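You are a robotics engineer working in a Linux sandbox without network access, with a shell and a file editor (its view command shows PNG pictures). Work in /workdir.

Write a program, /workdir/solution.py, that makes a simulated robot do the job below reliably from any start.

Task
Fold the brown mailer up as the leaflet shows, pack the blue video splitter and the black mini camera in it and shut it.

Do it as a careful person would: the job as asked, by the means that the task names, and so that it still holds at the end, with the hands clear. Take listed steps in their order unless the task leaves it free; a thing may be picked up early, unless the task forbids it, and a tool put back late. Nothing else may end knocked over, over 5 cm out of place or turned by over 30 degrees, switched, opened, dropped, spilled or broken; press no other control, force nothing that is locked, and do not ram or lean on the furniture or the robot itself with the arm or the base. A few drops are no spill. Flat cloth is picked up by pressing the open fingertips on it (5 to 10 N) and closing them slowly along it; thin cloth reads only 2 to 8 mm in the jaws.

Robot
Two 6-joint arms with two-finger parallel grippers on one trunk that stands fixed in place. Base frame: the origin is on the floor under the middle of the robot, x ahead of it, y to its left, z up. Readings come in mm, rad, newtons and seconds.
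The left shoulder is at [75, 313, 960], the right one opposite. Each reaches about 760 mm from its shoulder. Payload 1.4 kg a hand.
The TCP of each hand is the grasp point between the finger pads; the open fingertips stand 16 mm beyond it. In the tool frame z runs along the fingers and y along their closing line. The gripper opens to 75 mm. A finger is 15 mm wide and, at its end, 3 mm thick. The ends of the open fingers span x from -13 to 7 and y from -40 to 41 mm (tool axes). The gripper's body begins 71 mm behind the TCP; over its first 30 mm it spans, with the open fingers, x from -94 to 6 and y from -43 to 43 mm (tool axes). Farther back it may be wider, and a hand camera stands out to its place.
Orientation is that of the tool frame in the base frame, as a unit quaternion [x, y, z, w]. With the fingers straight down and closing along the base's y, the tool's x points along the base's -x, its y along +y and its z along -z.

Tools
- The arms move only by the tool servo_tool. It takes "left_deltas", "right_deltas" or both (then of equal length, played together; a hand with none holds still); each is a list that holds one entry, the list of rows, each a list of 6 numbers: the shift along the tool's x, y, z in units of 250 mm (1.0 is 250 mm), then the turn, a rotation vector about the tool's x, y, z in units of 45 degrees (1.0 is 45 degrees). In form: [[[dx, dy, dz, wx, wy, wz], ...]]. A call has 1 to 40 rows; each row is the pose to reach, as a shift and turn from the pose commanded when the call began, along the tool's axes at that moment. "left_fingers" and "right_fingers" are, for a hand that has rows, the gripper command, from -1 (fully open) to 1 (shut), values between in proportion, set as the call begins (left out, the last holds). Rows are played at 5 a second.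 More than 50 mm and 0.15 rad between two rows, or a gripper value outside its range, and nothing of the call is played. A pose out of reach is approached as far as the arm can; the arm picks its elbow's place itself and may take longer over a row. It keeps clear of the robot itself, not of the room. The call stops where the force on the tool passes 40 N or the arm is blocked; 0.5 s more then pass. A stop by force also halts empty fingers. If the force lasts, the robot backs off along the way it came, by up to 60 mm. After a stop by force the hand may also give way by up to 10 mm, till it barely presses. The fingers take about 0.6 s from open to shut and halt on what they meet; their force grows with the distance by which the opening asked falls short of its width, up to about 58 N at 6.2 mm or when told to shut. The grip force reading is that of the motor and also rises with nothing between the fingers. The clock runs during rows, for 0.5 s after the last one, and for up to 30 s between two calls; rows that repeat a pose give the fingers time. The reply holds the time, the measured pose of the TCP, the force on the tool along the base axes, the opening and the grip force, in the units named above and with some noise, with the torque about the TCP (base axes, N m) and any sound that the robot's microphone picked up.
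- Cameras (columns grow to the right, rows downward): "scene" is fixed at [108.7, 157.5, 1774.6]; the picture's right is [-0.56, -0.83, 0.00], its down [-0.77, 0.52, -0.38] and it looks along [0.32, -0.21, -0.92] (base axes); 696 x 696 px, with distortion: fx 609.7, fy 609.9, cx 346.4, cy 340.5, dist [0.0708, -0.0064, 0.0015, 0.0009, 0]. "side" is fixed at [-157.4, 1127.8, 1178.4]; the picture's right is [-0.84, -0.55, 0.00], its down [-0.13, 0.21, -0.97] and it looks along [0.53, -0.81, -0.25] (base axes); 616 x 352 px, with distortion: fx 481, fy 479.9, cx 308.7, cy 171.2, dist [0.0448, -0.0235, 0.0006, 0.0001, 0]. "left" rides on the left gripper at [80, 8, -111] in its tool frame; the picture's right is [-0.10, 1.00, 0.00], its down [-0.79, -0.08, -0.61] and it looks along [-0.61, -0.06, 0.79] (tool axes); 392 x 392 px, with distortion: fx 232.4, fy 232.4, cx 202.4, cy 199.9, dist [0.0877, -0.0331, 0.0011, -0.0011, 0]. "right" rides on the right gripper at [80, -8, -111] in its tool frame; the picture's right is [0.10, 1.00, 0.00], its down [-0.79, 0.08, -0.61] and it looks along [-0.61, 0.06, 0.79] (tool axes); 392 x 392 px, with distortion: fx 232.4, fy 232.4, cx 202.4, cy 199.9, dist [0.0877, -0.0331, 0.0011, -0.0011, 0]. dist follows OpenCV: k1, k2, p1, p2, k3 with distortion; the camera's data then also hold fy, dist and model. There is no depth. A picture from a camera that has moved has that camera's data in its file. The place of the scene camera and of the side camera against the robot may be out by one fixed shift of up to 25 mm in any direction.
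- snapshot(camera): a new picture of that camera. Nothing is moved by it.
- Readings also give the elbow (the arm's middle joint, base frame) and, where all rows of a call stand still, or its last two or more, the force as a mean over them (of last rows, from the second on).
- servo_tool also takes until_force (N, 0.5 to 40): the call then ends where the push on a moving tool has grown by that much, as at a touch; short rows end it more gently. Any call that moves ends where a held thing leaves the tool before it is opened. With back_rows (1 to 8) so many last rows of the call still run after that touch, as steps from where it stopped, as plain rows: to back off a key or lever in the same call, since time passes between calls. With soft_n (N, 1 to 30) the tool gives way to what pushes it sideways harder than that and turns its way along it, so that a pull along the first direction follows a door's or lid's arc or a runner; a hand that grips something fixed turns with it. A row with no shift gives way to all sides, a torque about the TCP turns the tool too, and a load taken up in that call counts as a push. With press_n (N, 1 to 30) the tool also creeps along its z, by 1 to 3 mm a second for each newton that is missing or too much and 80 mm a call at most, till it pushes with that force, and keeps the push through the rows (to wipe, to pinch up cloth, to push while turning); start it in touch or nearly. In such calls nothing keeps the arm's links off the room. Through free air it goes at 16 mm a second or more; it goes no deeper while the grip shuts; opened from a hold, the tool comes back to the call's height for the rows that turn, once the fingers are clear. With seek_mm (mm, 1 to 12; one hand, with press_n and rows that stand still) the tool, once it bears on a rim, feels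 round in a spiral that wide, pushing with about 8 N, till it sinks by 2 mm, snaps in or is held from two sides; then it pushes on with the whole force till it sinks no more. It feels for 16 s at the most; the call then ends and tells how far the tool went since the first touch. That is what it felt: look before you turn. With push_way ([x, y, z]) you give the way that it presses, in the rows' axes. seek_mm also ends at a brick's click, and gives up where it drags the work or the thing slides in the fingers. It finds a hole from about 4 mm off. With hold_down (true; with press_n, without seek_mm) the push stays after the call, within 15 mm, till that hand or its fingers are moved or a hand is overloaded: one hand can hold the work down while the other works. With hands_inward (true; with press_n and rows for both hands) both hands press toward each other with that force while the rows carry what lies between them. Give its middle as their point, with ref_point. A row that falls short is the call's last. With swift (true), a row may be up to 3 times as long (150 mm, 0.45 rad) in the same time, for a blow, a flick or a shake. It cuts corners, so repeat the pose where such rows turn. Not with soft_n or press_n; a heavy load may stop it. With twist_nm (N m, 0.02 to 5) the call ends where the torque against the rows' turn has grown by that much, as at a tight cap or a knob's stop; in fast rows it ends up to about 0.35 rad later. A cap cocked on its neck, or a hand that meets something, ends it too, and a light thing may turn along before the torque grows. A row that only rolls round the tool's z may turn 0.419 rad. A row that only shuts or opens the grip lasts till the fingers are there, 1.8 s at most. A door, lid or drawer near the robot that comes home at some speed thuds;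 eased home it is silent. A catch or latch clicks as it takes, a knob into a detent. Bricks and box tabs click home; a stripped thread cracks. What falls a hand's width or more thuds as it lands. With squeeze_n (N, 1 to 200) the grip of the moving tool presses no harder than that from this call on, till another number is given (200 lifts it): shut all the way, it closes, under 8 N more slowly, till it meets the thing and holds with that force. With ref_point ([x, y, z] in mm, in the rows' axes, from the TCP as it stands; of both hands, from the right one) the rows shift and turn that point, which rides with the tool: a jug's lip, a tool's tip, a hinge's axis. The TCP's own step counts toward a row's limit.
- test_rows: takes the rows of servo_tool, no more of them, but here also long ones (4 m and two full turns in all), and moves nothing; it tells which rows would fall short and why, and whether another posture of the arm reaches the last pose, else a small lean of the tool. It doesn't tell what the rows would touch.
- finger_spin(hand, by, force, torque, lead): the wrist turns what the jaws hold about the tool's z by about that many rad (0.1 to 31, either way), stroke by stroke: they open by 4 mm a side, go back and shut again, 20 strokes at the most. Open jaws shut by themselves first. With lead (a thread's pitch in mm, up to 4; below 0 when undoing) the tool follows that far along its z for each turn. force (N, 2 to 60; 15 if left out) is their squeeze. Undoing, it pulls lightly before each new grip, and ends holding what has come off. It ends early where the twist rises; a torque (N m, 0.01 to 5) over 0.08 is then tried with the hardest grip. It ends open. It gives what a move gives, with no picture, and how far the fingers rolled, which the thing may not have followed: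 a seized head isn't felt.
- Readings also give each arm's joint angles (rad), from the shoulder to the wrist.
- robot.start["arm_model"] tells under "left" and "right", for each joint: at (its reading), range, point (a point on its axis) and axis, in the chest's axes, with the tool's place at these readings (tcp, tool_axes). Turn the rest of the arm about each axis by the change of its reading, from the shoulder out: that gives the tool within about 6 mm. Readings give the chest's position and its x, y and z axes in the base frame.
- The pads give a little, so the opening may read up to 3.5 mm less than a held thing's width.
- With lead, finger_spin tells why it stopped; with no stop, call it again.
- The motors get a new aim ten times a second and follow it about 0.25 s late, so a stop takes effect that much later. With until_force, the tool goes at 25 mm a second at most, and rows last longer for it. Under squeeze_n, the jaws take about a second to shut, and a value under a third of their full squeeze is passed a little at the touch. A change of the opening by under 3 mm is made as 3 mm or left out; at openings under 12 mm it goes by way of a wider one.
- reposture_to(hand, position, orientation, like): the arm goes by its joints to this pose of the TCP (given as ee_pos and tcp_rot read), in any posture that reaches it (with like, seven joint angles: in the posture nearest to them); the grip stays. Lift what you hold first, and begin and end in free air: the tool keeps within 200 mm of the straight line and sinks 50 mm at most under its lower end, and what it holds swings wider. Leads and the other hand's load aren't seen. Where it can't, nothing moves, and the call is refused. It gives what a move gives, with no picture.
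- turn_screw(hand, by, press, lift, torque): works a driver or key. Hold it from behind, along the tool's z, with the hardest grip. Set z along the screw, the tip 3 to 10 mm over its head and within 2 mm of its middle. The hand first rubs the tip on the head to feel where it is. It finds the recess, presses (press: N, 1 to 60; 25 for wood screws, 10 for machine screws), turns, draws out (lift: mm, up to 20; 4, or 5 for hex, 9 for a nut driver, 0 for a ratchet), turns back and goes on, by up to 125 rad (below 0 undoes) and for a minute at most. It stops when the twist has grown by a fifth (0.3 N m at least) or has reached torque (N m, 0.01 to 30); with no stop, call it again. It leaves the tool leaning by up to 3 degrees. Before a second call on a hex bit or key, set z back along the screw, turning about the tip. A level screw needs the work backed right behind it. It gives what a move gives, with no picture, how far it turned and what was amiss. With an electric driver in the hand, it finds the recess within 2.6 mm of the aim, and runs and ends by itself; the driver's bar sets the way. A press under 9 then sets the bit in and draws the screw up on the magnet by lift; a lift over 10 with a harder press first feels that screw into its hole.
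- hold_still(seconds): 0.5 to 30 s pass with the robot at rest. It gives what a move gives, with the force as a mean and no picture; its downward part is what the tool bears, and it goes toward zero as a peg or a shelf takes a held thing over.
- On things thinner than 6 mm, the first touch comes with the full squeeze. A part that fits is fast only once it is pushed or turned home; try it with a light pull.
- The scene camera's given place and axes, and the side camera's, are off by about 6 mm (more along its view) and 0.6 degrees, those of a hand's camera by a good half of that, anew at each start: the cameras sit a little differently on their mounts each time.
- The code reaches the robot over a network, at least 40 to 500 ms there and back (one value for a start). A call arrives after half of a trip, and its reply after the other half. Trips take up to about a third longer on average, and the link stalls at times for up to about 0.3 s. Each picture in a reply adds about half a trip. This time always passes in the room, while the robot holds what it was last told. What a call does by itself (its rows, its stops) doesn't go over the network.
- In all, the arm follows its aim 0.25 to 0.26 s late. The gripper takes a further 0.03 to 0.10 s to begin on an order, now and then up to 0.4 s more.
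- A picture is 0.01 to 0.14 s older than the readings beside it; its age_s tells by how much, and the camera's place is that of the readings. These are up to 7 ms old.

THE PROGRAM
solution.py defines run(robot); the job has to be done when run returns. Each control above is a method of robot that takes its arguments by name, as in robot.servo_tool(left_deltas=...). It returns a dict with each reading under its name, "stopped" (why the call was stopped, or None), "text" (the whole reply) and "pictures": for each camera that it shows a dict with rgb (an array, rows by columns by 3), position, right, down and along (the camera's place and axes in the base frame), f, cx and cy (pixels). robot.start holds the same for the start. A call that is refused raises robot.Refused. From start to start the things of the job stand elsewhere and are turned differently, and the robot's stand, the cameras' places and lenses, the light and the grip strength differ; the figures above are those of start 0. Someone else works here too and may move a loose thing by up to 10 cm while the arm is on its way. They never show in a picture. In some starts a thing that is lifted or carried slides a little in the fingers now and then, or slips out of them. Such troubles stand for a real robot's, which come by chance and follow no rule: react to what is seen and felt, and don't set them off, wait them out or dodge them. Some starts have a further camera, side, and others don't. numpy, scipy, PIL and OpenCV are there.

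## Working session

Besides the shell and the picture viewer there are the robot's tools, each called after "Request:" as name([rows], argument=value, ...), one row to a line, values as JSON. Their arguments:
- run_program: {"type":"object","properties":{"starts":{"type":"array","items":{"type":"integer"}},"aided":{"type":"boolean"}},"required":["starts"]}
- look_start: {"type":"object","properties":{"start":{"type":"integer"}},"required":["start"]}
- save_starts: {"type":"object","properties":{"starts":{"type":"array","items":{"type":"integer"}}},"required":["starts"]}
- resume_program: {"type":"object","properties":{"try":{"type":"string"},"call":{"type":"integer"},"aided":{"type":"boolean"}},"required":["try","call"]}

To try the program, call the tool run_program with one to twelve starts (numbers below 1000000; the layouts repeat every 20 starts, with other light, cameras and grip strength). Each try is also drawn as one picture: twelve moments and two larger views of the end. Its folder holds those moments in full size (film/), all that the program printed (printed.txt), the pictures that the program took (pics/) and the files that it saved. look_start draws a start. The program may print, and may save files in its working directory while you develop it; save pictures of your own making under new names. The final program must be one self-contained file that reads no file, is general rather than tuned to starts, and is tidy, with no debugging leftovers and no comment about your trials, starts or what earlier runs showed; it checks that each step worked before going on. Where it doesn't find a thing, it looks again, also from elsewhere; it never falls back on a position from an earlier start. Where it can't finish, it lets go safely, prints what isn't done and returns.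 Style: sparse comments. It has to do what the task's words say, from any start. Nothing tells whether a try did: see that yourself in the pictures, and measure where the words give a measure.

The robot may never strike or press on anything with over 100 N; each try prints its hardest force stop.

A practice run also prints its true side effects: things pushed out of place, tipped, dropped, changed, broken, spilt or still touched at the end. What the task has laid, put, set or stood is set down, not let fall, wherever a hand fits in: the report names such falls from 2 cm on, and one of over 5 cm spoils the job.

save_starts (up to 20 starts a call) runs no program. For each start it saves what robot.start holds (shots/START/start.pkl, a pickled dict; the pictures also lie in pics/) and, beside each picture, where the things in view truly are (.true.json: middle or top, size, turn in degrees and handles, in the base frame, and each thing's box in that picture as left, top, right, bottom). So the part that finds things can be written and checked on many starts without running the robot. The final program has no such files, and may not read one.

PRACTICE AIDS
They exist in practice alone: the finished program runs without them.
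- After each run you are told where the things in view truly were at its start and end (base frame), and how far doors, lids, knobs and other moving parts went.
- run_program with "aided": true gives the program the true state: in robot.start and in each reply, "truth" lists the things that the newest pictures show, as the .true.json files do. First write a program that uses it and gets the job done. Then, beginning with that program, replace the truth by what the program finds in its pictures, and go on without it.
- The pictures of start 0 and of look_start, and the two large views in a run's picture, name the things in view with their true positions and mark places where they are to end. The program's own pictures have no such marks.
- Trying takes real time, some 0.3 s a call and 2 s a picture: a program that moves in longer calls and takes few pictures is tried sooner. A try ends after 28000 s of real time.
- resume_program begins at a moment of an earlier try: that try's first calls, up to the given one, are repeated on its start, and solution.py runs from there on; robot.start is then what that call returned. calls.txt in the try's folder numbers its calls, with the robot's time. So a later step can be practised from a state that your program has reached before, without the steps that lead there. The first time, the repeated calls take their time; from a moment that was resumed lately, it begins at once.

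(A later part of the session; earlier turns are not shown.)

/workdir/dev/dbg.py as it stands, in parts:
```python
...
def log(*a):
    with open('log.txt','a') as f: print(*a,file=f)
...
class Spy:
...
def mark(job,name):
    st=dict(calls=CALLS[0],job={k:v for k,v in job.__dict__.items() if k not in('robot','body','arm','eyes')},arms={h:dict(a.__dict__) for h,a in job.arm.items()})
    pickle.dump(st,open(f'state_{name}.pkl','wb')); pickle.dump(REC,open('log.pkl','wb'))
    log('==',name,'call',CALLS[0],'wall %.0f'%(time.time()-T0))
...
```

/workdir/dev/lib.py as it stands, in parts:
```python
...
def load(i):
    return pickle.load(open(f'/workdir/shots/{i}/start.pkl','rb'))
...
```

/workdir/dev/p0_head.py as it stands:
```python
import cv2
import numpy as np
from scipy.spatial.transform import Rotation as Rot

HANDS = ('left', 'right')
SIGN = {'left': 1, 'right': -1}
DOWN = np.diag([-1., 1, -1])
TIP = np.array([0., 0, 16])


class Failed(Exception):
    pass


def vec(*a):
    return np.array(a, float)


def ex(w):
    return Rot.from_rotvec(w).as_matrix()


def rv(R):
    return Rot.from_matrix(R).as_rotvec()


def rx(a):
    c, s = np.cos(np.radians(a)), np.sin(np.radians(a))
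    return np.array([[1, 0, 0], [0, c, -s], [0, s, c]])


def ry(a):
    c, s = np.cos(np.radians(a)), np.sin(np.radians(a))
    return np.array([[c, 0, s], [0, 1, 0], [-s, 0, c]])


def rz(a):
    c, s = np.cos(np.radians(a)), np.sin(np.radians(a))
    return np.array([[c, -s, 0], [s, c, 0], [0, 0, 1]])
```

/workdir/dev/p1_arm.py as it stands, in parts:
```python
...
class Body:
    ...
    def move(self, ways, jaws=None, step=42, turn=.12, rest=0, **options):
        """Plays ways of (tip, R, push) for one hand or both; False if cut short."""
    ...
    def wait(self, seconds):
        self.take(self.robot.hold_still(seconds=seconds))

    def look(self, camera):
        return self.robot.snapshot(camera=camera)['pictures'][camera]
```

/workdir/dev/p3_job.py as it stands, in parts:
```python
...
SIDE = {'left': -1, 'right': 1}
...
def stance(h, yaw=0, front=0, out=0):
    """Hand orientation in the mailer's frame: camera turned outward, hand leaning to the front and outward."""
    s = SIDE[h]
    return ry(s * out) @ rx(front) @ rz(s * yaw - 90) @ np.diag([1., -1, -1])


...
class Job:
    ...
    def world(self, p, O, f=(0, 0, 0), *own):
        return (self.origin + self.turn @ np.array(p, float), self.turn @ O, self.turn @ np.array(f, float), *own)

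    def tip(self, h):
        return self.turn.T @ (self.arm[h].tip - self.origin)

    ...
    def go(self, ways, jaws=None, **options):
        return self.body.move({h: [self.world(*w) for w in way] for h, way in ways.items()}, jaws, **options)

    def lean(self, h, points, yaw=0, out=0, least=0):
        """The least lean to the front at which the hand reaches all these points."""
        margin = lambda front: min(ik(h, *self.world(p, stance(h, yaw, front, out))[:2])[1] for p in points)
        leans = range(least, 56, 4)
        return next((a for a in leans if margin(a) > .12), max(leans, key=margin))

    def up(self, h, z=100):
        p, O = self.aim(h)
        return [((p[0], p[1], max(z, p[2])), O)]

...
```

```bash
cd /workdir; cat dev/dry.py dev/lib.py; head -8 runs/010_start0/log.txt | cut -c1-250; ls runs/010_start0 runs/010_start0/*/ | head -40
```

```text
import sys,os,pickle,numpy as np,json,copy
sys.path.insert(0,'/workdir/dev')
from lib import load,truth
src=open('/workdir/solution.py').read(); G={}
exec(src,G); Rot=G['Rot']; ik=G['ik']; fk=G['fk']
class Fake:
    Refused=Exception
    def __init__(s,i):
        s.start=load(i%20); s.tr=list(truth(i%20).values()); s.start['truth']=s.tr; s.n=0; s.t=0
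        s.P={h:(np.array(s.start[h+'_ee_pos']),Rot.from_quat(s.start[h+'_tcp_rot']).as_matrix()) for h in('left','right')}
    def rep(s):
        r=dict(s.start); r["text"]=""; r["stopped"]=None; r['time_s']=round(s.t,1)
        J=G['JOB'][0]
        for h,a in J.arm.items(): p,R,_=a.aim; r[h+'_ee_pos']=list(p-R[:,2]*16); r[h+'_tcp_rot']=list(Rot.from_matrix(R).as_quat())
        m=[t for t in s.tr if t['name']=='brown mailer'][0]; m['centre']=list(J.origin); m['yaw']=np.degrees(np.arctan2(J.turn[1,0],J.turn[0,0]))
        return r
    def servo_tool(s,**k):
        s.n+=1; f=sys._getframe(1)
        while f.f_code.co_name in('g','move','_m','go'): f=f.f_back
        tag=f.f_code.co_name+':'+str(f.f_lineno-f.f_code.co_firstlineno)
        for h in('left','right'):
            if h+'_deltas' in k:
                p0,R0=s.P[h]; worst=(9,None); plat=999
                for i,row in enumerate(k[h+'_deltas'][0]):
                    p=p0+R0@np.array(row[:3])*250; R=R0@Rot.from_rotvec(np.array(row[3:])*np.pi/4).as_matrix()
                    q,m=ik(h,p+R[:,2]*16,R)
                    if m<worst[0]: worst=(m,i,np.round(q,2),np.round(p))
                    s.P[h]=(p,R)
                    pts=p+np.array([(100,0,-100),(100,0,-130),(6,43,-71),(6,-43,-71),(-94,43,-71),(-94,-43,-71),(6,43,-101),(6,-43,-101)])@R.T
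                    plat=min(plat,np.hypot(np.maximum(pts[:,0]-163,0),np.maximum(pts[:,2]-855,0)).min())
                if worst[0]<.03: print('  ',tag,h,'margin %.2f'%worst[0],'row',*map(lambda a:np.round(a,2).tolist(),worst[1:]))
                if plat<15: print('  ',tag,h,'platform %.0f'%plat)
                n=len(k[h+'_deltas'][0])
        s.t+=n*.2+.8
        return s.rep()
    def snapshot(s,camera): return s.rep()|{'pictures':{camera:None}}
    def hold_still(s,seconds): s.t+=seconds; return s.rep()
for i in map(int,sys.argv[1:]):
    d=f'/tmp/dry_start{i}'; os.makedirs(d,exist_ok=True); os.chdir(d); open('log.txt','w'); G['JOB'].clear()
    f=Fake(i); G['run'](f); print('start',i,'time',round(f.t),'calls',f.n)
import numpy as np, cv2, pickle, json, glob, os
def load(i):
    return pickle.load(open(f'/workdir/shots/{i}/start.pkl','rb'))
def truth(i):
    out={}
    for f in sorted(glob.glob(f'/workdir/shots/{i}/pics/*.true.json')):
        for t in json.load(open(f))['things']: out.setdefault(t['name'],t)
    return out
def project(c,P):
    P=np.asarray(P,float); d=P-np.asarray(c['position'])
    z=d@np.asarray(c['along']); x=d@np.asarray(c['right'])/z; y=d@np.asarray(c['down'])/z
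    k1,k2,p1,p2,k3=c.get('dist',[0]*5); r2=x*x+y*y
    s=1+k1*r2+k2*r2*r2+k3*r2**3
    xd=x*s+2*p1*x*y+p2*(r2+2*x*x); yd=y*s+p1*(r2+2*y*y)+2*p2*x*y
    return np.stack([c['f']*xd+c['cx'],c.get('fy',c['f'])*yd+c['cy']],-1)
def rect(c,o,u,v,ur,vr,s=2):
    U,V=np.meshgrid(np.arange(ur[0],ur[1],np.sign(ur[1]-ur[0])/s),np.arange(vr[0],vr[1],np.sign(vr[1]-vr[0])/s))
    P=np.asarray(o)+U[...,None]*np.asarray(u)+V[...,None]*np.asarray(v)
    p=project(c,P).astype(np.float32)
    return cv2.remap(c['rgb'],p[...,0],p[...,1],cv2.INTER_CUBIC)
def save(n,im): cv2.imwrite(n,im[...,::-1] if im.ndim==3 else im)
def loadpic(f):
    c=json.load(open(f.replace('.png','.json'))); c['rgb']=cv2.imread(f)[...,::-1].copy(); return c
def ray(c,px):
    K=np.array([[c['f'],0,c['cx']],[0,c.get('fy',c['f']),c['cy']],[0,0,1]])
    n=cv2.undistortPoints(np.array(px,float).reshape(-1,1,2),K,np.array(c.get('dist',[0]*5),float)).reshape(-1,2)
    d=n[:,:1]*np.array(c['right'])+n[:,1:]*np.array(c['down'])+np.array(c['along'])
    return d/np.linalg.norm(d,axis=1)[:,None]
def tri(obs):
    A=np.zeros((3,3));b=np.zeros(3)
    for c,px in obs:
        d=ray(c,px)[0]; M=np.eye(3)-np.outer(d,d); A+=M;b+=M@np.array(c['position'])
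    return np.linalg.solve(A,b)
   TEXT ['stopped in row 8 (right hand): the force on the tool passed its limit at 40 N (the readings are from after the stop); the commanded pose is now the me']
run:8 #1 3s L -205,-114,167 e0,0,0 F-2,3,1 w0 | R 335,64,165 e0,0,0 F0,-1,-0 w0  @388,78,-107
   TEXT ['stopped in row 4 (right hand): the force on the tool passed its limit at 40 N (the readings are from after the stop); the commanded pose is now the me']
<lambda>:0 #2 4s R 321,65,163 e0,0,0 F-1,1,1 w0  @388,78,-107
   TEXT ['stopped in row 17 (right hand): the force on the tool passed its limit at 42 N (the readings are from after the stop); the commanded pose is now the m']
<lambda>:0 #3 8s R 324,68,160 e0,0,0 F-0,-1,1 w2  @388,78,-107
<lambda>:0 #5 21s R 135,91,157 e-25,3,-3 F3,-2,0 w2  @388,78,-107
<lambda>:0 #6 24s R 85,93,166 e-48,5,6 F-1,1,0 w2  @388,78,-107
runs/010_start0:
calls.txt
film
film.png
log.txt
pics
printed.txt
solution.py
trials.txt

runs/010_start0/film/:
00_0s.png
01_17s.png
02_36s.png
03_48s.png
04_61s.png
05_80s.png
06_91s.png
07_109s.png
08_122s.png
09_137s.png
10_163s.png
11_173s.png

runs/010_start0/pics/:
000_left.json
000_left.png
000_right.json
000_right.png
000_scene.json
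000_scene.png
000_side.json
000_side.png
```

View /workdir/v/all.png

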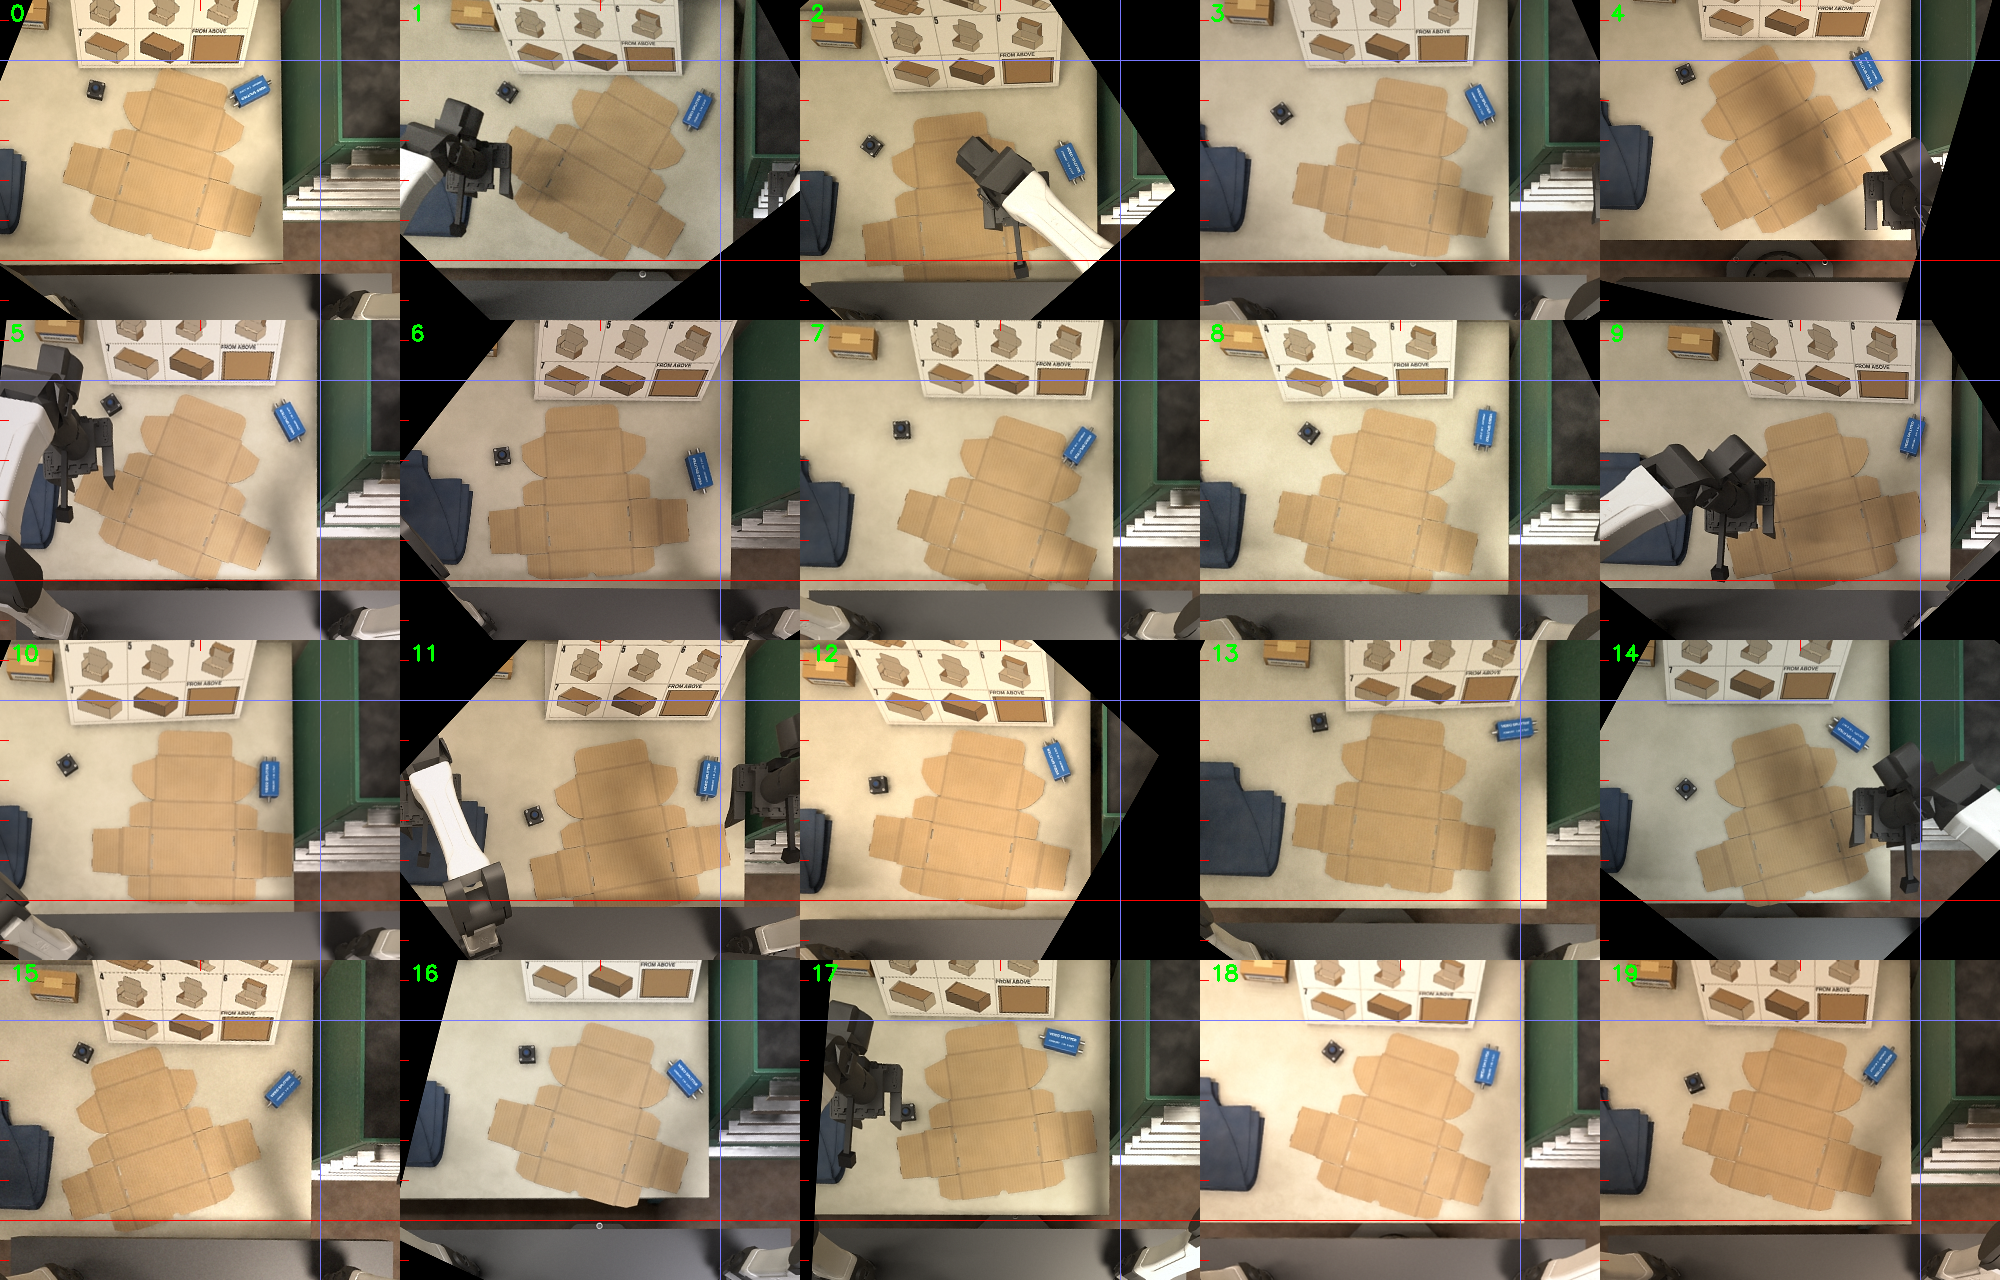

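```bash
cd /workdir; ls runs/*/pics/*.png | grep -v 000_ | head -60; cat dev/mont.py; cat shots/0/pics/000_scene.true.json | head -c 3000
```

```text
runs/002_start0/pics/003_left.png
runs/002_start0/pics/006_left.png
runs/002_start0/pics/007_side.png
runs/002_start0/pics/008_scene.png
runs/002_start0/pics/037_left.png
runs/002_start0/pics/038_side.png
runs/002_start0/pics/044_side.png
runs/002_start0/pics/045_scene.png
runs/003_start0/pics/005_left.png
runs/003_start0/pics/006_scene.png
runs/003_start0/pics/010_left.png
runs/003_start0/pics/015_left.png
runs/003_start0/pics/016_side.png
runs/003_start0/pics/021_left.png
runs/003_start0/pics/022_side.png
runs/003_start0/pics/027_left.png
runs/003_start0/pics/028_side.png
runs/003_start0/pics/034_left.png
runs/003_start0/pics/036_side.png
runs/003_start0/pics/046_side.png
runs/004_start0/pics/005_left.png
runs/004_start0/pics/009_left.png
runs/004_start0/pics/017_left.png
runs/004_start0/pics/018_side.png
runs/004_start20/pics/005_left.png
runs/004_start20/pics/009_left.png
runs/004_start20/pics/016_left.png
runs/004_start20/pics/018_side.png
runs/004_start40/pics/005_left.png
runs/004_start40/pics/008_left.png
runs/004_start40/pics/016_left.png
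runs/004_start40/pics/017_side.png
runs/004_start60/pics/004_left.png
runs/004_start60/pics/008_left.png
runs/004_start60/pics/015_left.png
runs/004_start60/pics/016_side.png
runs/005_start0/pics/005_left.png
runs/005_start0/pics/014_left.png
runs/005_start0/pics/022_left.png
runs/005_start20/pics/005_left.png
runs/005_start20/pics/014_left.png
runs/005_start20/pics/023_left.png
runs/005_start40/pics/005_left.png
runs/005_start40/pics/013_left.png
runs/005_start40/pics/022_left.png
runs/005_start60/pics/005_left.png
runs/005_start60/pics/013_left.png
runs/005_start60/pics/021_left.png
runs/006_start0/pics/006_left.png
runs/006_start0/pics/015_left.png
runs/006_start0/pics/020_side.png
runs/006_start20/pics/006_left.png
runs/006_start20/pics/015_left.png
runs/006_start20/pics/020_left.png
runs/006_start20/pics/025_side.png
runs/006_start40/pics/006_left.png
runs/006_start40/pics/013_left.png
runs/006_start40/pics/018_left.png
runs/006_start40/pics/023_side.png
runs/007_start0/pics/005_left.png
import sys,cv2,numpy as np,os
out=sys.argv[1]; h=int(sys.argv[2]); ncol=int(sys.argv[3]); ims=[]
for f in sys.argv[4:]:
    crop=None
    if ':' in f: f,c=f.split(':'); crop=list(map(int,c.split(',')))
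    im=cv2.imread(f)
    if crop: im=im[crop[1]:crop[3],crop[0]:crop[2]]
    s=h/im.shape[0]; im=cv2.resize(im,None,fx=s,fy=s,interpolation=cv2.INTER_CUBIC if s>1 else cv2.INTER_AREA)
    im=im[:h]; 
    cv2.putText(im,os.path.basename(f)[:-4],(4,14),0,.5,(0,255,0),1); ims.append(im)
rows=[np.hstack(ims[i:i+ncol]) for i in range(0,len(ims),ncol)]
W=max(r.shape[1] for r in rows)
cv2.imwrite(out,np.vstack([np.pad(r,((0,0),(0,W-r.shape[1]),(0,0))) for r in rows]))
{"time_s": 0.0, "things": [{"name": "brown mailer", "centre": [388.0, 78.0, 741.0], "size": [216.0, 118.0, 3.0], "yaw": -107.0, "tilt": 0, "foot_top_z": [740.0, 743.0], "box": [221, 383, 358, 484]}, {"name": "blue video splitter", "centre": [634.0, -148.0, 750.0], "size": [113.0, 44.0, 20.0], "yaw": 117.0, "tilt": 0, "foot_top_z": [740.0, 760.0], "box": [298, 242, 339, 292]}, {"name": "brown mailer inside", "top": [392.0, 77.0, 743.0], "size": [172.0, 91.0], "yaw": -107.0}, {"name": "black mini camera", "centre": [640.0, 245.0, 751.0], "size": [40.0, 40.0, 22.0], "yaw": -14.0, "tilt": 0, "foot_top_z": [740.0, 762.0], "box": [122, 356, 151, 384]}, {"name": "folded work shorts", "centre": [408.0, 578.0, 764.0], "size": [317.0, 278.0, 16.0], "yaw": -89.0, "tilt": 0, "foot_top_z": [753.0, 774.0], "box": [-17, 508, 113, 689]}, {"name": "folded work shorts", "centre": [402.0, 569.0, 748.0], "size": [317.0, 278.0, 16.0], "yaw": -91.0, "tilt": 0, "foot_top_z": [737.0, 758.0], "box": [-17, 509, 120, 690]}, {"name": "top tool cabinet drawer", "centre": [551.0, -600.0, 872.0], "handles": [[388.0, -600.0, 912.0]], "moves": "slides", "axis": [-1.0, 0.0, 0.0], "now": 0.0, "shut_open": [0.0, 375.0], "box": [448, 106, 706, 287]}, {"name": "second tool cabinet drawer", "centre": [551.0, -600.0, 779.0], "handles": [[388.0, -600.0,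 819.0]], "moves": "slides", "axis": [-1.0, 0.0, 0.0], "now": 0.0, "shut_open": [0.0, 375.0], "box": [441, 228, 583, 311]}, {"name": "brown mailer left front ear", "centre": [337.0, 230.0, 741.0], "handles": [[347.0, 249.0, 741.0]], "moves": "turns", "axis": [0.96, -0.28, 0.0], "pivot": [328.0, 206.0, 741.0], "now": -0.0, "shut_open": [90.0, 0.0], "box": [208, 485, 248, 526]}, {"name": "brown mailer left inner wall", "centre": [450.0, 286.0, 741.0], "handles": [[457.0, 311.0, 741.0]], "moves": "turns", "axis": [0.96, -0.28, 0.0], "pivot": [440.0, 254.0, 741.0], "now": 0.0, "shut_open": [90.0, 0.0], "box": [141, 433, 194, 508]}, {"name": "brown mailer right inner wall", "centre": [326.0, -129.0, 741.0], "handles": [[319.0, -154.0, 741.0]], "moves": "turns", "axis": [-0.96, 0.28, 0.0], "pivot": [336.0, -97.0, 741.0], "now": 0.0, "shut_open": [90.0, 0.0], "box": [378, 364, 433, 430]}, {"name": "brown mailer left wall top", "centre": [439.0, 251.0, 741.0], "moves": "turns", "axis": [0.96, -0.28, 0.0], "pivot": [438.0, 247.0, 741.0], "now": 0.0, "shut_open": [90.0, 0.0], "box": [179, 432, 198, 496]}, {"name": "brown mailer left outer wall", "centre": [428.0, 215.0, 741.0], "moves": "turns", "axis": [0.96, -0.28, 0.0], "pivot": [419.0, 182.0, 741.0], "now": -0.0, "shut_open": [90.0, 0.0], "box": [182, 419, 237, 497]}, {"name": "brown mailer right wall top", "centre": [337.0, -94.0, 741.0], "moves": "turns", "axis": [-0.96, 0.28, 0.0], "pivot": [338.0, -91.0, 741.0], "now": 0.0, "shut_open": [90.0, 0.0], "box": [374, 373, 399, 431]}, {"name": "third tool cabinet drawer", "centre": [551.0, -600.0, 685.0], "handles": [[388.0, -600.0, 725.0]], "mov
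```

```bash
cd /workdir/dev; cat > m3.py <<'EOF'
Job.locate=true_frame
def run(robot):
    j=Job(Spy(robot)); JOB.append(j); j.locate(); b=j.body
    park={h:(vec(250,300*SIGN[h],990),DOWN,np.zeros(3)) for h in HANDS}
    park['right']=(vec(240,-270,1000),DOWN,np.zeros(3))
    b.move({h:[(vec(min(b.arm[h].tip[0],260),b.arm[h].tip[1],1000),DOWN,np.zeros(3)),park[h]] for h in HANDS},{h:0 for h in HANDS})
    b.look('scene')
    for h in HANDS:
        s=SIDE[h]
        b.move({h:[(vec(280,150*SIGN[h],1000),DOWN,np.zeros(3))]})
        todo=[(60,0,220,0,0,0),(60,0,120,0,0,0),(170,88,100,0,0,5),(170,88,40,0,0,5),(170,88,0,0,0,5),(170,88,60,0,0,20),(105,60,60,0,35,0),(170,-88,60,0,0,5),(170,-88,0,0,0,5),(200,-15,60,0,10,5),(105,0,100,0,18,0),
              (105,0,60,45,5,10),(60,-135,80,90,4,10),(60,-135,0,90,4,10),(60,-59,60,90,4,18),(50,30,60,90,4,20),(0,0,100,30,10,20)]
        for k,(u,v,z,yaw,front,out) in enumerate(todo):
            O=stance(h,yaw,j.lean(h,[(u*s,v,max(z,60))],yaw,out,front),out)
            p=j.world((u*s,v,z),O)[0]
            if p[0]<(215 if yaw>45 else 290): continue
            j.go({h:[((u*s,v,z+10),O),((u*s,v,z),O,-2*Z*(z==0),8)]},{h:75 if k in(1,10) else 0},rest=1)
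            b.look(h); b.wait(.5)
            if z==0: j.go({h:j.up(h,50)})
        b.move({h:[(vec(280,150*SIGN[h],1000),DOWN,np.zeros(3)),park[h]]})
    mark(j,'end')
EOF
cat p0_head.py p1_arm.py p3_job.py dbg.py m3.py > ../solution.py; python3 dry.py 0 3 16
```

```text
start 0 time 104 calls 42
   run:15 left platform 3
   run:17 left platform 14
start 3 time 97 calls 39
   run:15 right platform 9
start 16 time 104 calls 42
```

```bash
cd /workdir/dev; sed -i 's/215 if yaw>45 else 290/215 if yaw>45 else 305/' m3.py; cat p0_head.py p1_arm.py p3_job.py dbg.py m3.py > ../solution.py; python3 dry.py 0 16 17 4 15
```

```text
start 0 time 104 calls 42
   run:15 right platform 9
start 16 time 104 calls 42
   run:15 left platform 13
start 17 time 103 calls 42
start 4 time 104 calls 42
   run:15 left platform 9
   run:15 right platform 0
   run:17 right platform 12
start 15 time 84 calls 33
```

Request:
run_program(starts=[0,17,4], aided=true)

```text
start 0: the program ran to its end; ended at 154 s after 107 calls; force stops 1, the hardest at 40 N; side effects: none; picture: runs/011_start0/film.png
truly, at the start (base frame, mm): brown mailer middle [388.0, 78.0, 741.0], turned -107.0 degrees; blue video splitter middle [634.0, -148.0, 750.0], turned 117.0 degrees; brown mailer inside top [392.0, 77.0, 743.0], turned -107.0 degrees; black mini camera middle [640.0, 245.0, 751.0], turned -14.0 degrees; folded work shorts middle [408.0, 578.0, 764.0], turned -89.0 degrees; folded work shorts middle [402.0, 569.0, 748.0], turned -91.0 degrees; top tool cabinet drawer middle [551.0, -600.0, 872.0], slid to 0.0 (shut 0.0, open 375.0); second tool cabinet drawer middle [551.0, -600.0, 779.0], slid to 0.0 (shut 0.0, open 375.0); brown mailer left front ear middle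 [337.0, 230.0, 741.0], turned to -0.0 degrees (shut 90.0, open 0.0); brown mailer left inner wall middle [450.0, 286.0, 741.0], turned to 0.0 degrees (shut 90.0, open 0.0); brown mailer right inner wall middle [326.0, -129.0, 741.0], turned to 0.0 degrees (shut 90.0, open 0.0); brown mailer left wall top middle [439.0, 251.0, 741.0], turned to 0.0 degrees (shut 90.0, open 0.0); brown mailer left outer wall middle [428.0, 215.0, 741.0], turned to -0.0 degrees (shut 90.0, open 0.0); brown mailer right wall top middle [337.0, -94.0, 741.0], turned to 0.0 degrees (shut 90.0, open 0.0); third tool cabinet drawer middle [551.0, -600.0, 685.0], slid to 0.0 (shut 0.0, open 375.0)
truly, at the end (base frame, mm): brown mailer middle [388.0, 78.0, 741.0], turned -107.0 degrees; blue video splitter middle [634.0, -148.0, 750.0], turned 117.0 degrees; brown mailer inside top [392.0, 77.0, 743.0], turned -107.0 degrees; black mini camera middle [640.0, 245.0, 751.0], turned -14.0 degrees; brown mailer left front ear middle [337.0, 230.0, 741.0], turned to -0.0 degrees (shut 90.0, open 0.0); brown mailer right inner wall middle [326.0, -129.0, 741.0], turned to 0.0 degrees (shut 90.0, open 0.0); brown mailer left wall top middle [439.0, 251.0, 741.0], turned to 0.0 degrees (shut 90.0, open 0.0); brown mailer left outer wall middle [428.0, 215.0, 741.0], turned to -0.0 degrees (shut 90.0, open 0.0); brown mailer left inner wall middle [450.0, 286.0, 741.0], turned to 0.0 degrees (shut 90.0, open 0.0); brown mailer front wall middle [299.0, 105.0, 741.0], turned to 0.0 degrees (shut 90.0, open 0.0); brown mailer right wall top middle [337.0, -94.0, 741.0], turned to 0.0 degrees (shut 90.0, open 0.0); brown mailer right outer wall middle [347.0, -58.0, 741.0], turned to -0.0 degrees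 (shut 90.0, open 0.0); brown mailer right front ear middle [263.0, -21.0, 741.0], turned to -0.0 degrees (shut 90.0, open 0.0); brown mailer right back ear middle [438.0, -74.0, 741.0], turned to 0.0 degrees (shut 90.0, open 0.0); brown mailer left back ear middle [513.0, 178.0, 741.0], turned to 0.0 degrees (shut 90.0, open 0.0); folded work shorts middle [408.0, 578.0, 764.0], turned -89.0 degrees
truly, parts that move: top tool cabinet drawer slides from 0 (shut) to 375 (open) mm: 0 at the start, 0 to 0 on the way, 0 at the end; second tool cabinet drawer slides from 0 (shut) to 375 (open) mm: 0 at the start, 0 to 0 on the way, 0 at the end; brown mailer left front ear turns from 90 (shut) to 0 (open) degrees: -0 at the start, -0 to -0 on the way, -0 at the end; brown mailer left inner wall turns from 90 (shut) to 0 (open) degrees: 0 at the start, 0 to 0 on the way, 0 at the end; brown mailer right inner wall turns from 90 (shut) to 0 (open) degrees: 0 at the start, 0 to 0 on the way, 0 at the end; brown mailer left wall top turns from 90 (shut) to 0 (open) degrees: 0 at the start, 0 to 0 on the way, 0 at the end; brown mailer left outer wall turns from 90 (shut) to 0 (open) degrees: -0 at the start, -0 to -0 on the way, -0 at the end; brown mailer right wall top turns from 90 (shut) to 0 (open) degrees: 0 at the start, 0 to 0 on the way, 0 at the end

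start 17: the program ran to its end; ended at 119 s after 107 calls; force stops 0; side effects: none; picture: runs/011_start17/film.png
truly, at the start (base frame, mm): brown mailer middle [376.0, 7.0, 741.0], turned -82.0 degrees; blue video splitter middle [632.0, -157.0, 750.0], turned -105.0 degrees; brown mailer inside top [380.0, 7.0, 743.0], turned -82.0 degrees; black mini camera middle [455.0, 233.0, 751.0], turned 6.0 degrees; brown mailer left inner wall middle [346.0, 221.0, 741.0], turned to 0.0 degrees (shut 90.0, open 0.0); brown mailer left wall top middle [351.0, 185.0, 741.0], turned to 0.0 degrees (shut 90.0, open 0.0); brown mailer left outer wall middle [356.0, 148.0, 741.0], turned to -0.0 degrees (shut 90.0, open 0.0); brown mailer left back ear middle [449.0, 150.0, 741.0], turned to 0.0 degrees (shut 90.0, open 0.0); top tool cabinet drawer middle [551.0, -650.0, 872.0], slid to 0.0 (shut 0.0, open 375.0); brown mailer left front ear middle [267.0, 124.0, 741.0], turned to -0.0 degrees (shut 90.0, open 0.0); brown mailer left lid wing middle [542.0, 154.0, 741.0], turned to 0.0 degrees (shut 90.0, open 0.0); second tool cabinet drawer middle [551.0, -650.0, 779.0], slid to 0.0 (shut 0.0, open 375.0); brown mailer back wall middle [468.0, 20.0, 741.0], turned to -0.0 degrees (shut 90.0, open 0.0); brown mailer front wall middle [284.0, -6.0, 741.0], turned to 0.0 degrees (shut 90.0, open 0.0); brown mailer lid middle [559.0, 33.0, 741.0], turned to -0.0 degrees (shut 90.0, open 0.0); third tool cabinet drawer middle [551.0, -650.0, 685.0], slid to 0.0 (shut 0.0, open 375.0)
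truly, at the end (base frame, mm): brown mailer middle [376.0, 7.0, 741.0], turned -82.0 degrees; blue video splitter middle [632.0, -157.0, 750.0], turned -105.0 degrees; brown mailer inside top [380.0, 7.0, 743.0], turned -82.0 degrees; black mini camera middle [455.0, 233.0, 751.0], turned 6.0 degrees; brown mailer left inner wall middle [346.0, 221.0, 741.0], turned to 0.0 degrees (shut 90.0, open 0.0); brown mailer left wall top middle [351.0, 185.0, 741.0], turned to 0.0 degrees (shut 90.0, open 0.0); brown mailer right front ear middle [304.0, -136.0, 741.0], turned to -0.0 degrees (shut 90.0, open 0.0); brown mailer left front ear middle [267.0, 124.0, 741.0], turned to -0.0 degrees (shut 90.0, open 0.0); brown mailer left outer wall middle [356.0, 148.0, 741.0], turned to -0.0 degrees (shut 90.0, open 0.0); brown mailer right inner wall middle [407.0, -208.0, 741.0], turned to 0.0 degrees (shut 90.0, open 0.0); brown mailer right wall top middle [401.0, -171.0, 741.0], turned to 0.0 degrees (shut 90.0, open 0.0); brown mailer right outer wall middle [396.0, -134.0, 741.0], turned to -0.0 degrees (shut 90.0, open 0.0); brown mailer left back ear middle [449.0, 150.0, 741.0], turned to 0.0 degrees (shut 90.0, open 0.0); folded work shorts middle [408.0, 528.0, 764.0], turned -89.0 degrees; brown mailer front wall middle [284.0, -6.0, 741.0], turned to 0.0 degrees (shut 90.0, open 0.0); folded work shorts middle [402.0, 519.0, 748.0], turned -91.0 degrees
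truly, parts that move: brown mailer left inner wall turns from 90 (shut) to 0 (open) degrees: 0 at the start, 0 to 0 on the way, 0 at the end; brown mailer left wall top turns from 90 (shut) to 0 (open) degrees: 0 at the start, 0 to 0 on the way, 0 at the end; brown mailer left outer wall turns from 90 (shut) to 0 (open) degrees: -0 at the start, -0 to -0 on the way, -0 at the end; brown mailer left back ear turns from 90 (shut) to 0 (open) degrees: 0 at the start, 0 to 0 on the way, 0 at the end; top tool cabinet drawer slides from 0 (shut) to 375 (open) mm: 0 at the start, 0 to 0 on the way, 0 at the end; brown mailer left front ear turns from 90 (shut) to 0 (open) degrees: -0 at the start, -0 to -0 on the way, -0 at the end; brown mailer left lid wing turns from 90 (shut) to 0 (open) degrees: 0 at the start, 0 to 0 on the way, 0 at the end; second tool cabinet drawer slides from 0 (shut) to 375 (open) mm: 0 at the start, 0 to 0 on the way, 0 at the end

start 4: the program ran to its end; ended at 123 s after 107 calls; force stops 0; side effects: none; picture: runs/011_start4/film.png
truly, at the start (base frame, mm): brown mailer middle [441.0, 12.0, 741.0], turned -61.0 degrees; blue video splitter middle [674.0, -166.0, 750.0], turned 27.0 degrees; brown mailer inside top [444.0, 14.0, 743.0], turned -61.0 degrees; black mini camera middle [668.0, 292.0, 751.0], turned 23.0 degrees; brown mailer front wall middle [360.0, -34.0, 741.0], turned to 0.0 degrees (shut 90.0, open 0.0); brown mailer right front ear middle [425.0, -148.0, 741.0], turned to -0.0 degrees (shut 90.0, open 0.0); folded work shorts middle [458.0, 528.0, 764.0], turned -89.0 degrees; folded work shorts middle [452.0, 519.0, 748.0], turned -91.0 degrees; brown mailer right outer wall middle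 [511.0, -113.0, 741.0], turned to -0.0 degrees (shut 90.0, open 0.0); brown mailer left front ear middle [296.0, 81.0, 741.0], turned to -0.0 degrees (shut 90.0, open 0.0); brown mailer right wall top middle [529.0, -145.0, 741.0], turned to 0.0 degrees (shut 90.0, open 0.0); brown mailer right inner wall middle [547.0, -177.0, 741.0], turned to 0.0 degrees (shut 90.0, open 0.0); brown mailer left inner wall middle [334.0, 200.0, 741.0], turned to 0.0 degrees (shut 90.0, open 0.0); brown mailer left outer wall middle [371.0, 136.0, 741.0], turned to -0.0 degrees (shut 90.0, open 0.0); brown mailer back wall middle [522.0, 57.0, 741.0], turned to -0.0 degrees (shut 90.0, open 0.0); brown mailer right back ear middle [585.0, -58.0, 741.0], turned to 0.0 degrees (shut 90.0, open 0.0)
truly, at the end (base frame, mm): brown mailer middle [441.0, 12.0, 741.0], turned -61.0 degrees; blue video splitter middle [674.0, -166.0, 750.0], turned 27.0 degrees; brown mailer inside top [444.0, 14.0, 743.0], turned -61.0 degrees; black mini camera middle [668.0, 292.0, 751.0], turned 23.0 degrees; brown mailer left inner wall middle [334.0, 200.0, 741.0], turned to 0.0 degrees (shut 90.0, open 0.0); brown mailer left wall top middle [352.0, 168.0, 741.0], turned to 0.0 degrees (shut 90.0, open 0.0); brown mailer left outer wall middle [371.0, 136.0, 741.0], turned to -0.0 degrees (shut 90.0, open 0.0); brown mailer left front ear middle [296.0, 81.0, 741.0], turned to -0.0 degrees (shut 90.0, open 0.0); brown mailer right front ear middle [425.0, -148.0, 741.0], turned to -0.0 degrees (shut 90.0, open 0.0); brown mailer left back ear middle [456.0, 171.0, 741.0], turned to 0.0 degrees (shut 90.0, open 0.0); brown mailer front wall middle [360.0, -34.0, 741.0], turned to 0.0 degrees (shut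 90.0, open 0.0); brown mailer left lid wing middle [541.0, 209.0, 741.0], turned to 0.0 degrees (shut 90.0, open 0.0); folded work shorts middle [458.0, 528.0, 764.0], turned -89.0 degrees; folded work shorts middle [452.0, 519.0, 748.0], turned -91.0 degrees; brown mailer right outer wall middle [511.0, -113.0, 741.0], turned to -0.0 degrees (shut 90.0, open 0.0); brown mailer right wall top middle [529.0, -145.0, 741.0], turned to 0.0 degrees (shut 90.0, open 0.0)
truly, parts that move: brown mailer front wall turns from 90 (shut) to 0 (open) degrees: 0 at the start, 0 to 0 on the way, 0 at the end; brown mailer right front ear turns from 90 (shut) to 0 (open) degrees: -0 at the start, -0 to -0 on the way, -0 at the end; brown mailer right outer wall turns from 90 (shut) to 0 (open) degrees: -0 at the start, -0 to -0 on the way, -0 at the end; brown mailer left front ear turns from 90 (shut) to 0 (open) degrees: -0 at the start, -0 to -0 on the way, -0 at the end; brown mailer right wall top turns from 90 (shut) to 0 (open) degrees: 0 at the start, 0 to 0 on the way, 0 at the end; brown mailer right inner wall turns from 90 (shut) to 0 (open) degrees: 0 at the start, 0 to 0 on the way, 0 at the end; brown mailer left inner wall turns from 90 (shut) to 0 (open) degrees: 0 at the start, 0 to 0 on the way, 0 at the end; brown mailer left outer wall turns from 90 (shut) to 0 (open) degrees: -0 at the start, -0 to -0 on the way, -0 at the end
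```

```bash
cd /workdir; grep -B1 -A2 TEXT runs/011_start0/log.txt | cut -c1-200; python3 dev/mont.py v/a.png 330 6 $(ls runs/011_start17/pics/*_left.png | tail -17); cat runs/011_start17/pics/$(ls runs/011_start17/pics | grep left.json | sed -n 3p)
```

```text
wait #44 61s   @388,78,-107
   TEXT ['stopped in row 5 (left hand): the force on the tool passed its limit at 40 N (the readings are from after the stop); the commanded pose is now the mea']
run:15 #45 63s L -59,-136,1 e0,0,0 F-1,1,-1 w0  @388,78,-107
wait #47 65s   @388,78,-107
{"position": [286.9, 63.9, 984.6], "right": [-0.0438, 0.999, 0.0017], "down": [0.7897, 0.0336, 0.6126], "along": [0.612, 0.0281, -0.7904], "f": 232.4, "cx": 202.4, "cy": 199.9, "fy": 232.4, "dist": [0.0877, -0.0331, 0.0011, -0.0011, 0], "model": "radial", "age_s": 0.095}
```

View /workdir/v/a.png

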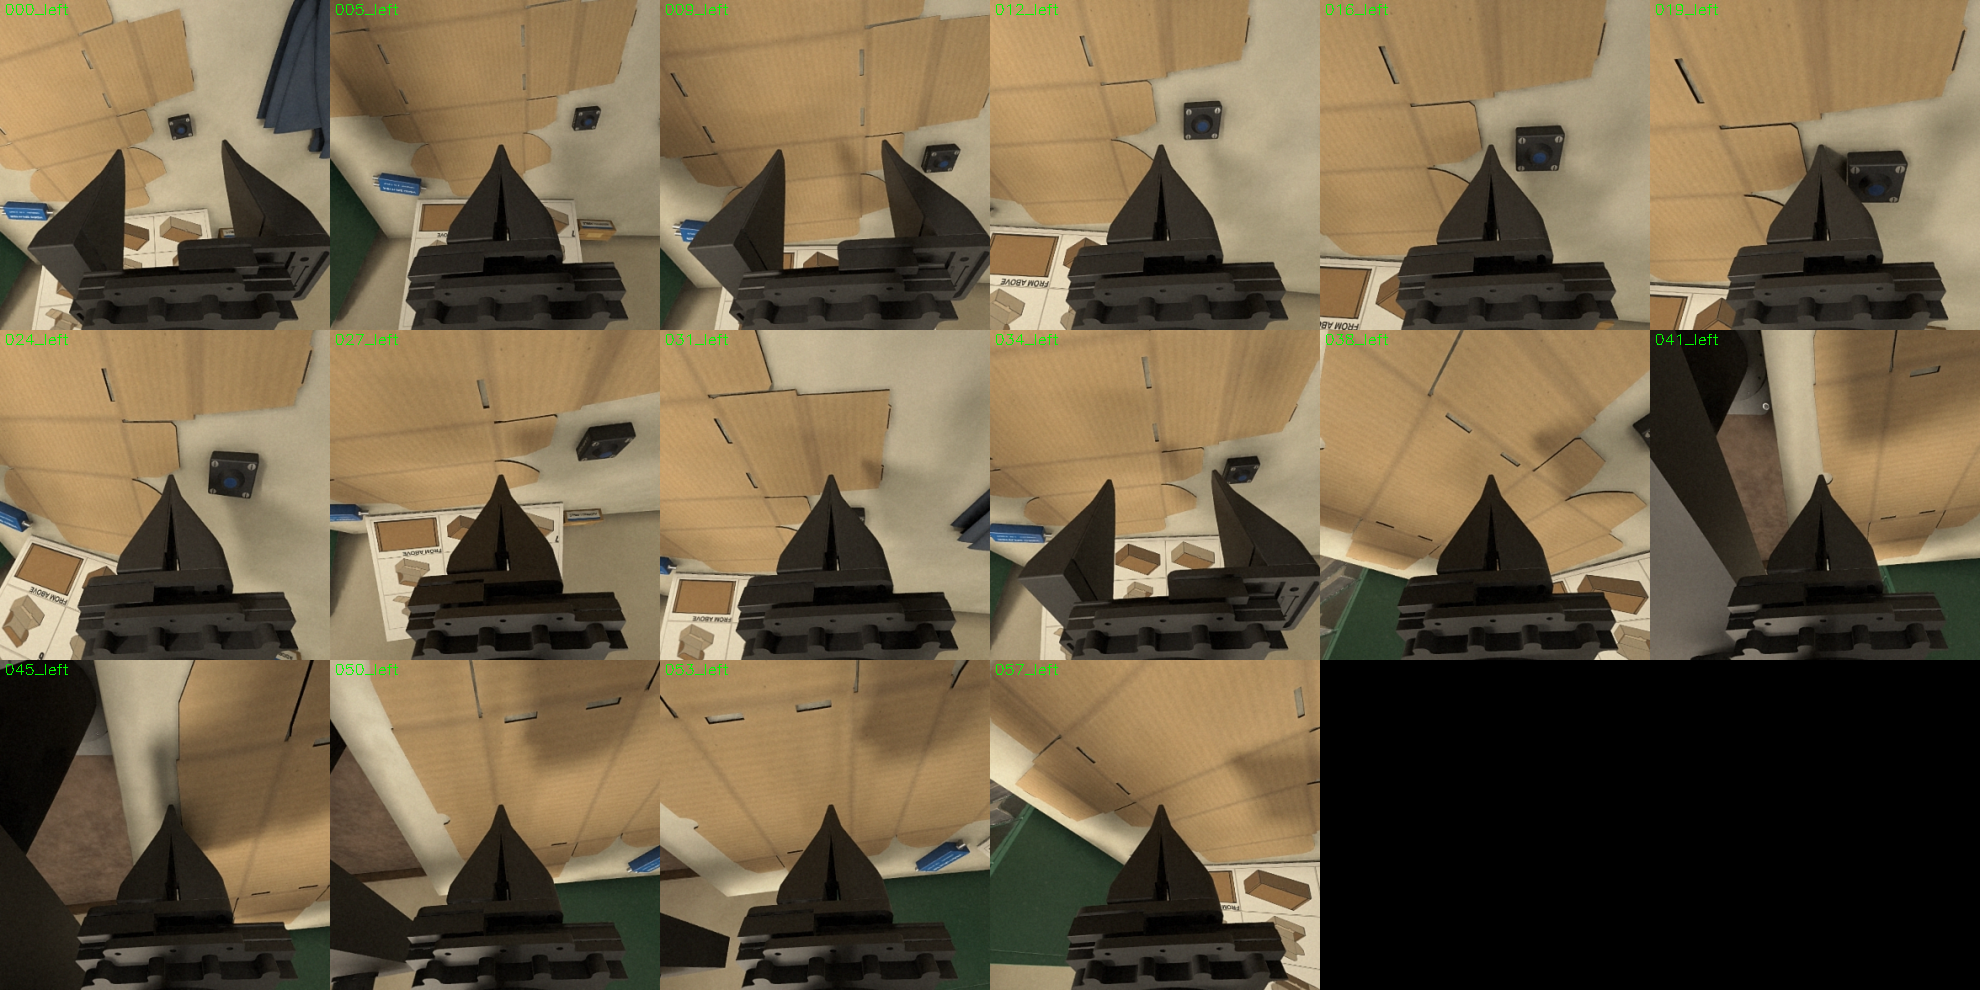

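```bash
cd /workdir; P=runs/011_start17/pics; python3 dev/mont.py v/a.png 800 2 $P/019_left.png:60,20,280,240 $P/045_left.png:110,0,392,240; python3 - <<'EOF'
import pickle,numpy as np,sys,glob,json
sys.path.insert(0,'/workdir/dev')
from collections import defaultdict
D=defaultdict(list)
def add(T):
    m=[t for t in T if t['name']=='brown mailer']
    if not m: return
    m=m[0]; c=np.array(m['centre']); 
    ax=[t['axis'] for t in T if 'mailer' in t['name'] and 'axis' in t]
    a=np.radians(m['yaw']); R=np.array([[np.cos(a),np.sin(a),0],[-np.sin(a),np.cos(a),0],[0,0,1]])
    for t in T:
        if 'mailer' in t['name'] and 'pivot' in t and abs(t['now'])<1:
            for k in('pivot','centre'):
                D[t['name'][13:],k].append(R@(np.array(t[k])-c))
for f in glob.glob('/workdir/shots/*/pics/*.true.json'): add(json.load(open(f))['things'])
for r in glob.glob('/workdir/runs/011*/log.pkl'):
    for e in pickle.load(open(r,'rb')):
        t=e['r'].get('truth',[]); add(t['things'] if isinstance(t,dict) else t)
for k in sorted(D): print(k,len(D[k]),np.round(np.mean(D[k],0),1),np.round(np.std(D[k],0),1))
EOF
```

```text
('back wall', 'centre') 340 [-0.4 92.8  0. ] [0.5 0.2 0. ]
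('back wall', 'pivot') 340 [-0.5 58.8  0. ] [0.6 0.5 0. ]
('front wall', 'centre') 353 [  0.4 -93.    0. ] [0.4 0.2 0. ]
('front wall', 'pivot') 353 [  0.5 -59.2   0. ] [0.3 0.4 0. ]
('left back ear', 'centre') 292 [-131.8   90.9    0. ] [0.3 0.9 0. ]
('left back ear', 'pivot') 292 [-105.4   93.1    0. ] [0.4 0.3 0. ]
('left front ear', 'centre') 340 [-130.8  -92.6    0. ] [0.4 0.9 0. ]
('left front ear', 'pivot') 340 [-104.4  -94.2    0. ] [0.5 0.6 0. ]
('left inner wall', 'centre') 315 [-216.5   -1.1    0. ] [0.4 1.2 0. ]
('left inner wall', 'pivot') 315 [-183.    -0.7    0. ] [0.4 1.1 0. ]
('left lid wing', 'centre') 145 [-123.5  183.9    0. ] [0.7 0.8 0.2]
('left lid wing', 'pivot') 145 [-97.8 182.3   0. ] [0.9 0.7 0.2]
('left outer wall', 'centre') 329 [-142.5   -0.9    0. ] [0.2 0.8 0. ]
('left outer wall', 'pivot') 329 [-108.3   -0.7    0. ] [0.3 0.7 0. ]
('left wall top', 'centre') 305 [-179.9   -1.     0. ] [0.3 1.1 0. ]
('left wall top', 'pivot') 305 [-176.    -0.7    0. ] [0.4 1.1 0. ]
('lid', 'centre') 269 [ -1.1 184.3   0. ] [0.7 0.5 0. ]
('lid', 'pivot') 269 [ -0.5 126.9   0. ] [0.8 0.4 0. ]
('right back ear', 'centre') 326 [130.9  92.    0. ] [0.2 0.3 0. ]
('right back ear', 'pivot') 326 [104.6  94.2   0. ] [0.5 0.3 0. ]
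('right front ear', 'centre') 319 [131.6 -91.1   0. ] [0.4 0.4 0.1]
('right front ear', 'pivot') 319 [105.6 -93.3   0. ] [0.5 0.3 0.1]
('right inner wall', 'centre') 270 [216.6   0.8   0. ] [0.4 0.7 0. ]
('right inner wall', 'pivot') 270 [183.2   0.8   0. ] [0.5 0.7 0. ]
('right lid wing', 'centre') 152 [121.6 185.3   0. ] [0.8 0.4 0. ]
('right lid wing', 'pivot') 152 [ 96.2 183.5   0. ] [0.8 0.3 0. ]
('right outer wall', 'centre') 333 [142.5   0.4   0. ] [0.5 0.4 0. ]
('right outer wall', 'pivot') 333 [108.7   0.3   0. ] [0.3 0.5 0. ]
('right wall top', 'centre') 272 [179.7   0.6   0. ] [0.3 0.8 0. ]
('right wall top', 'pivot') 272 [176.4   0.7   0. ] [0.3 0.7 0. ]
('tuck flap', 'centre') 96 [ -1.4 272.2   0. ] [1.1 0.4 0. ]
('tuck flap', 'pivot') 96 [ -1.4 241.    0. ] [0.9 0.3 0. ]
```

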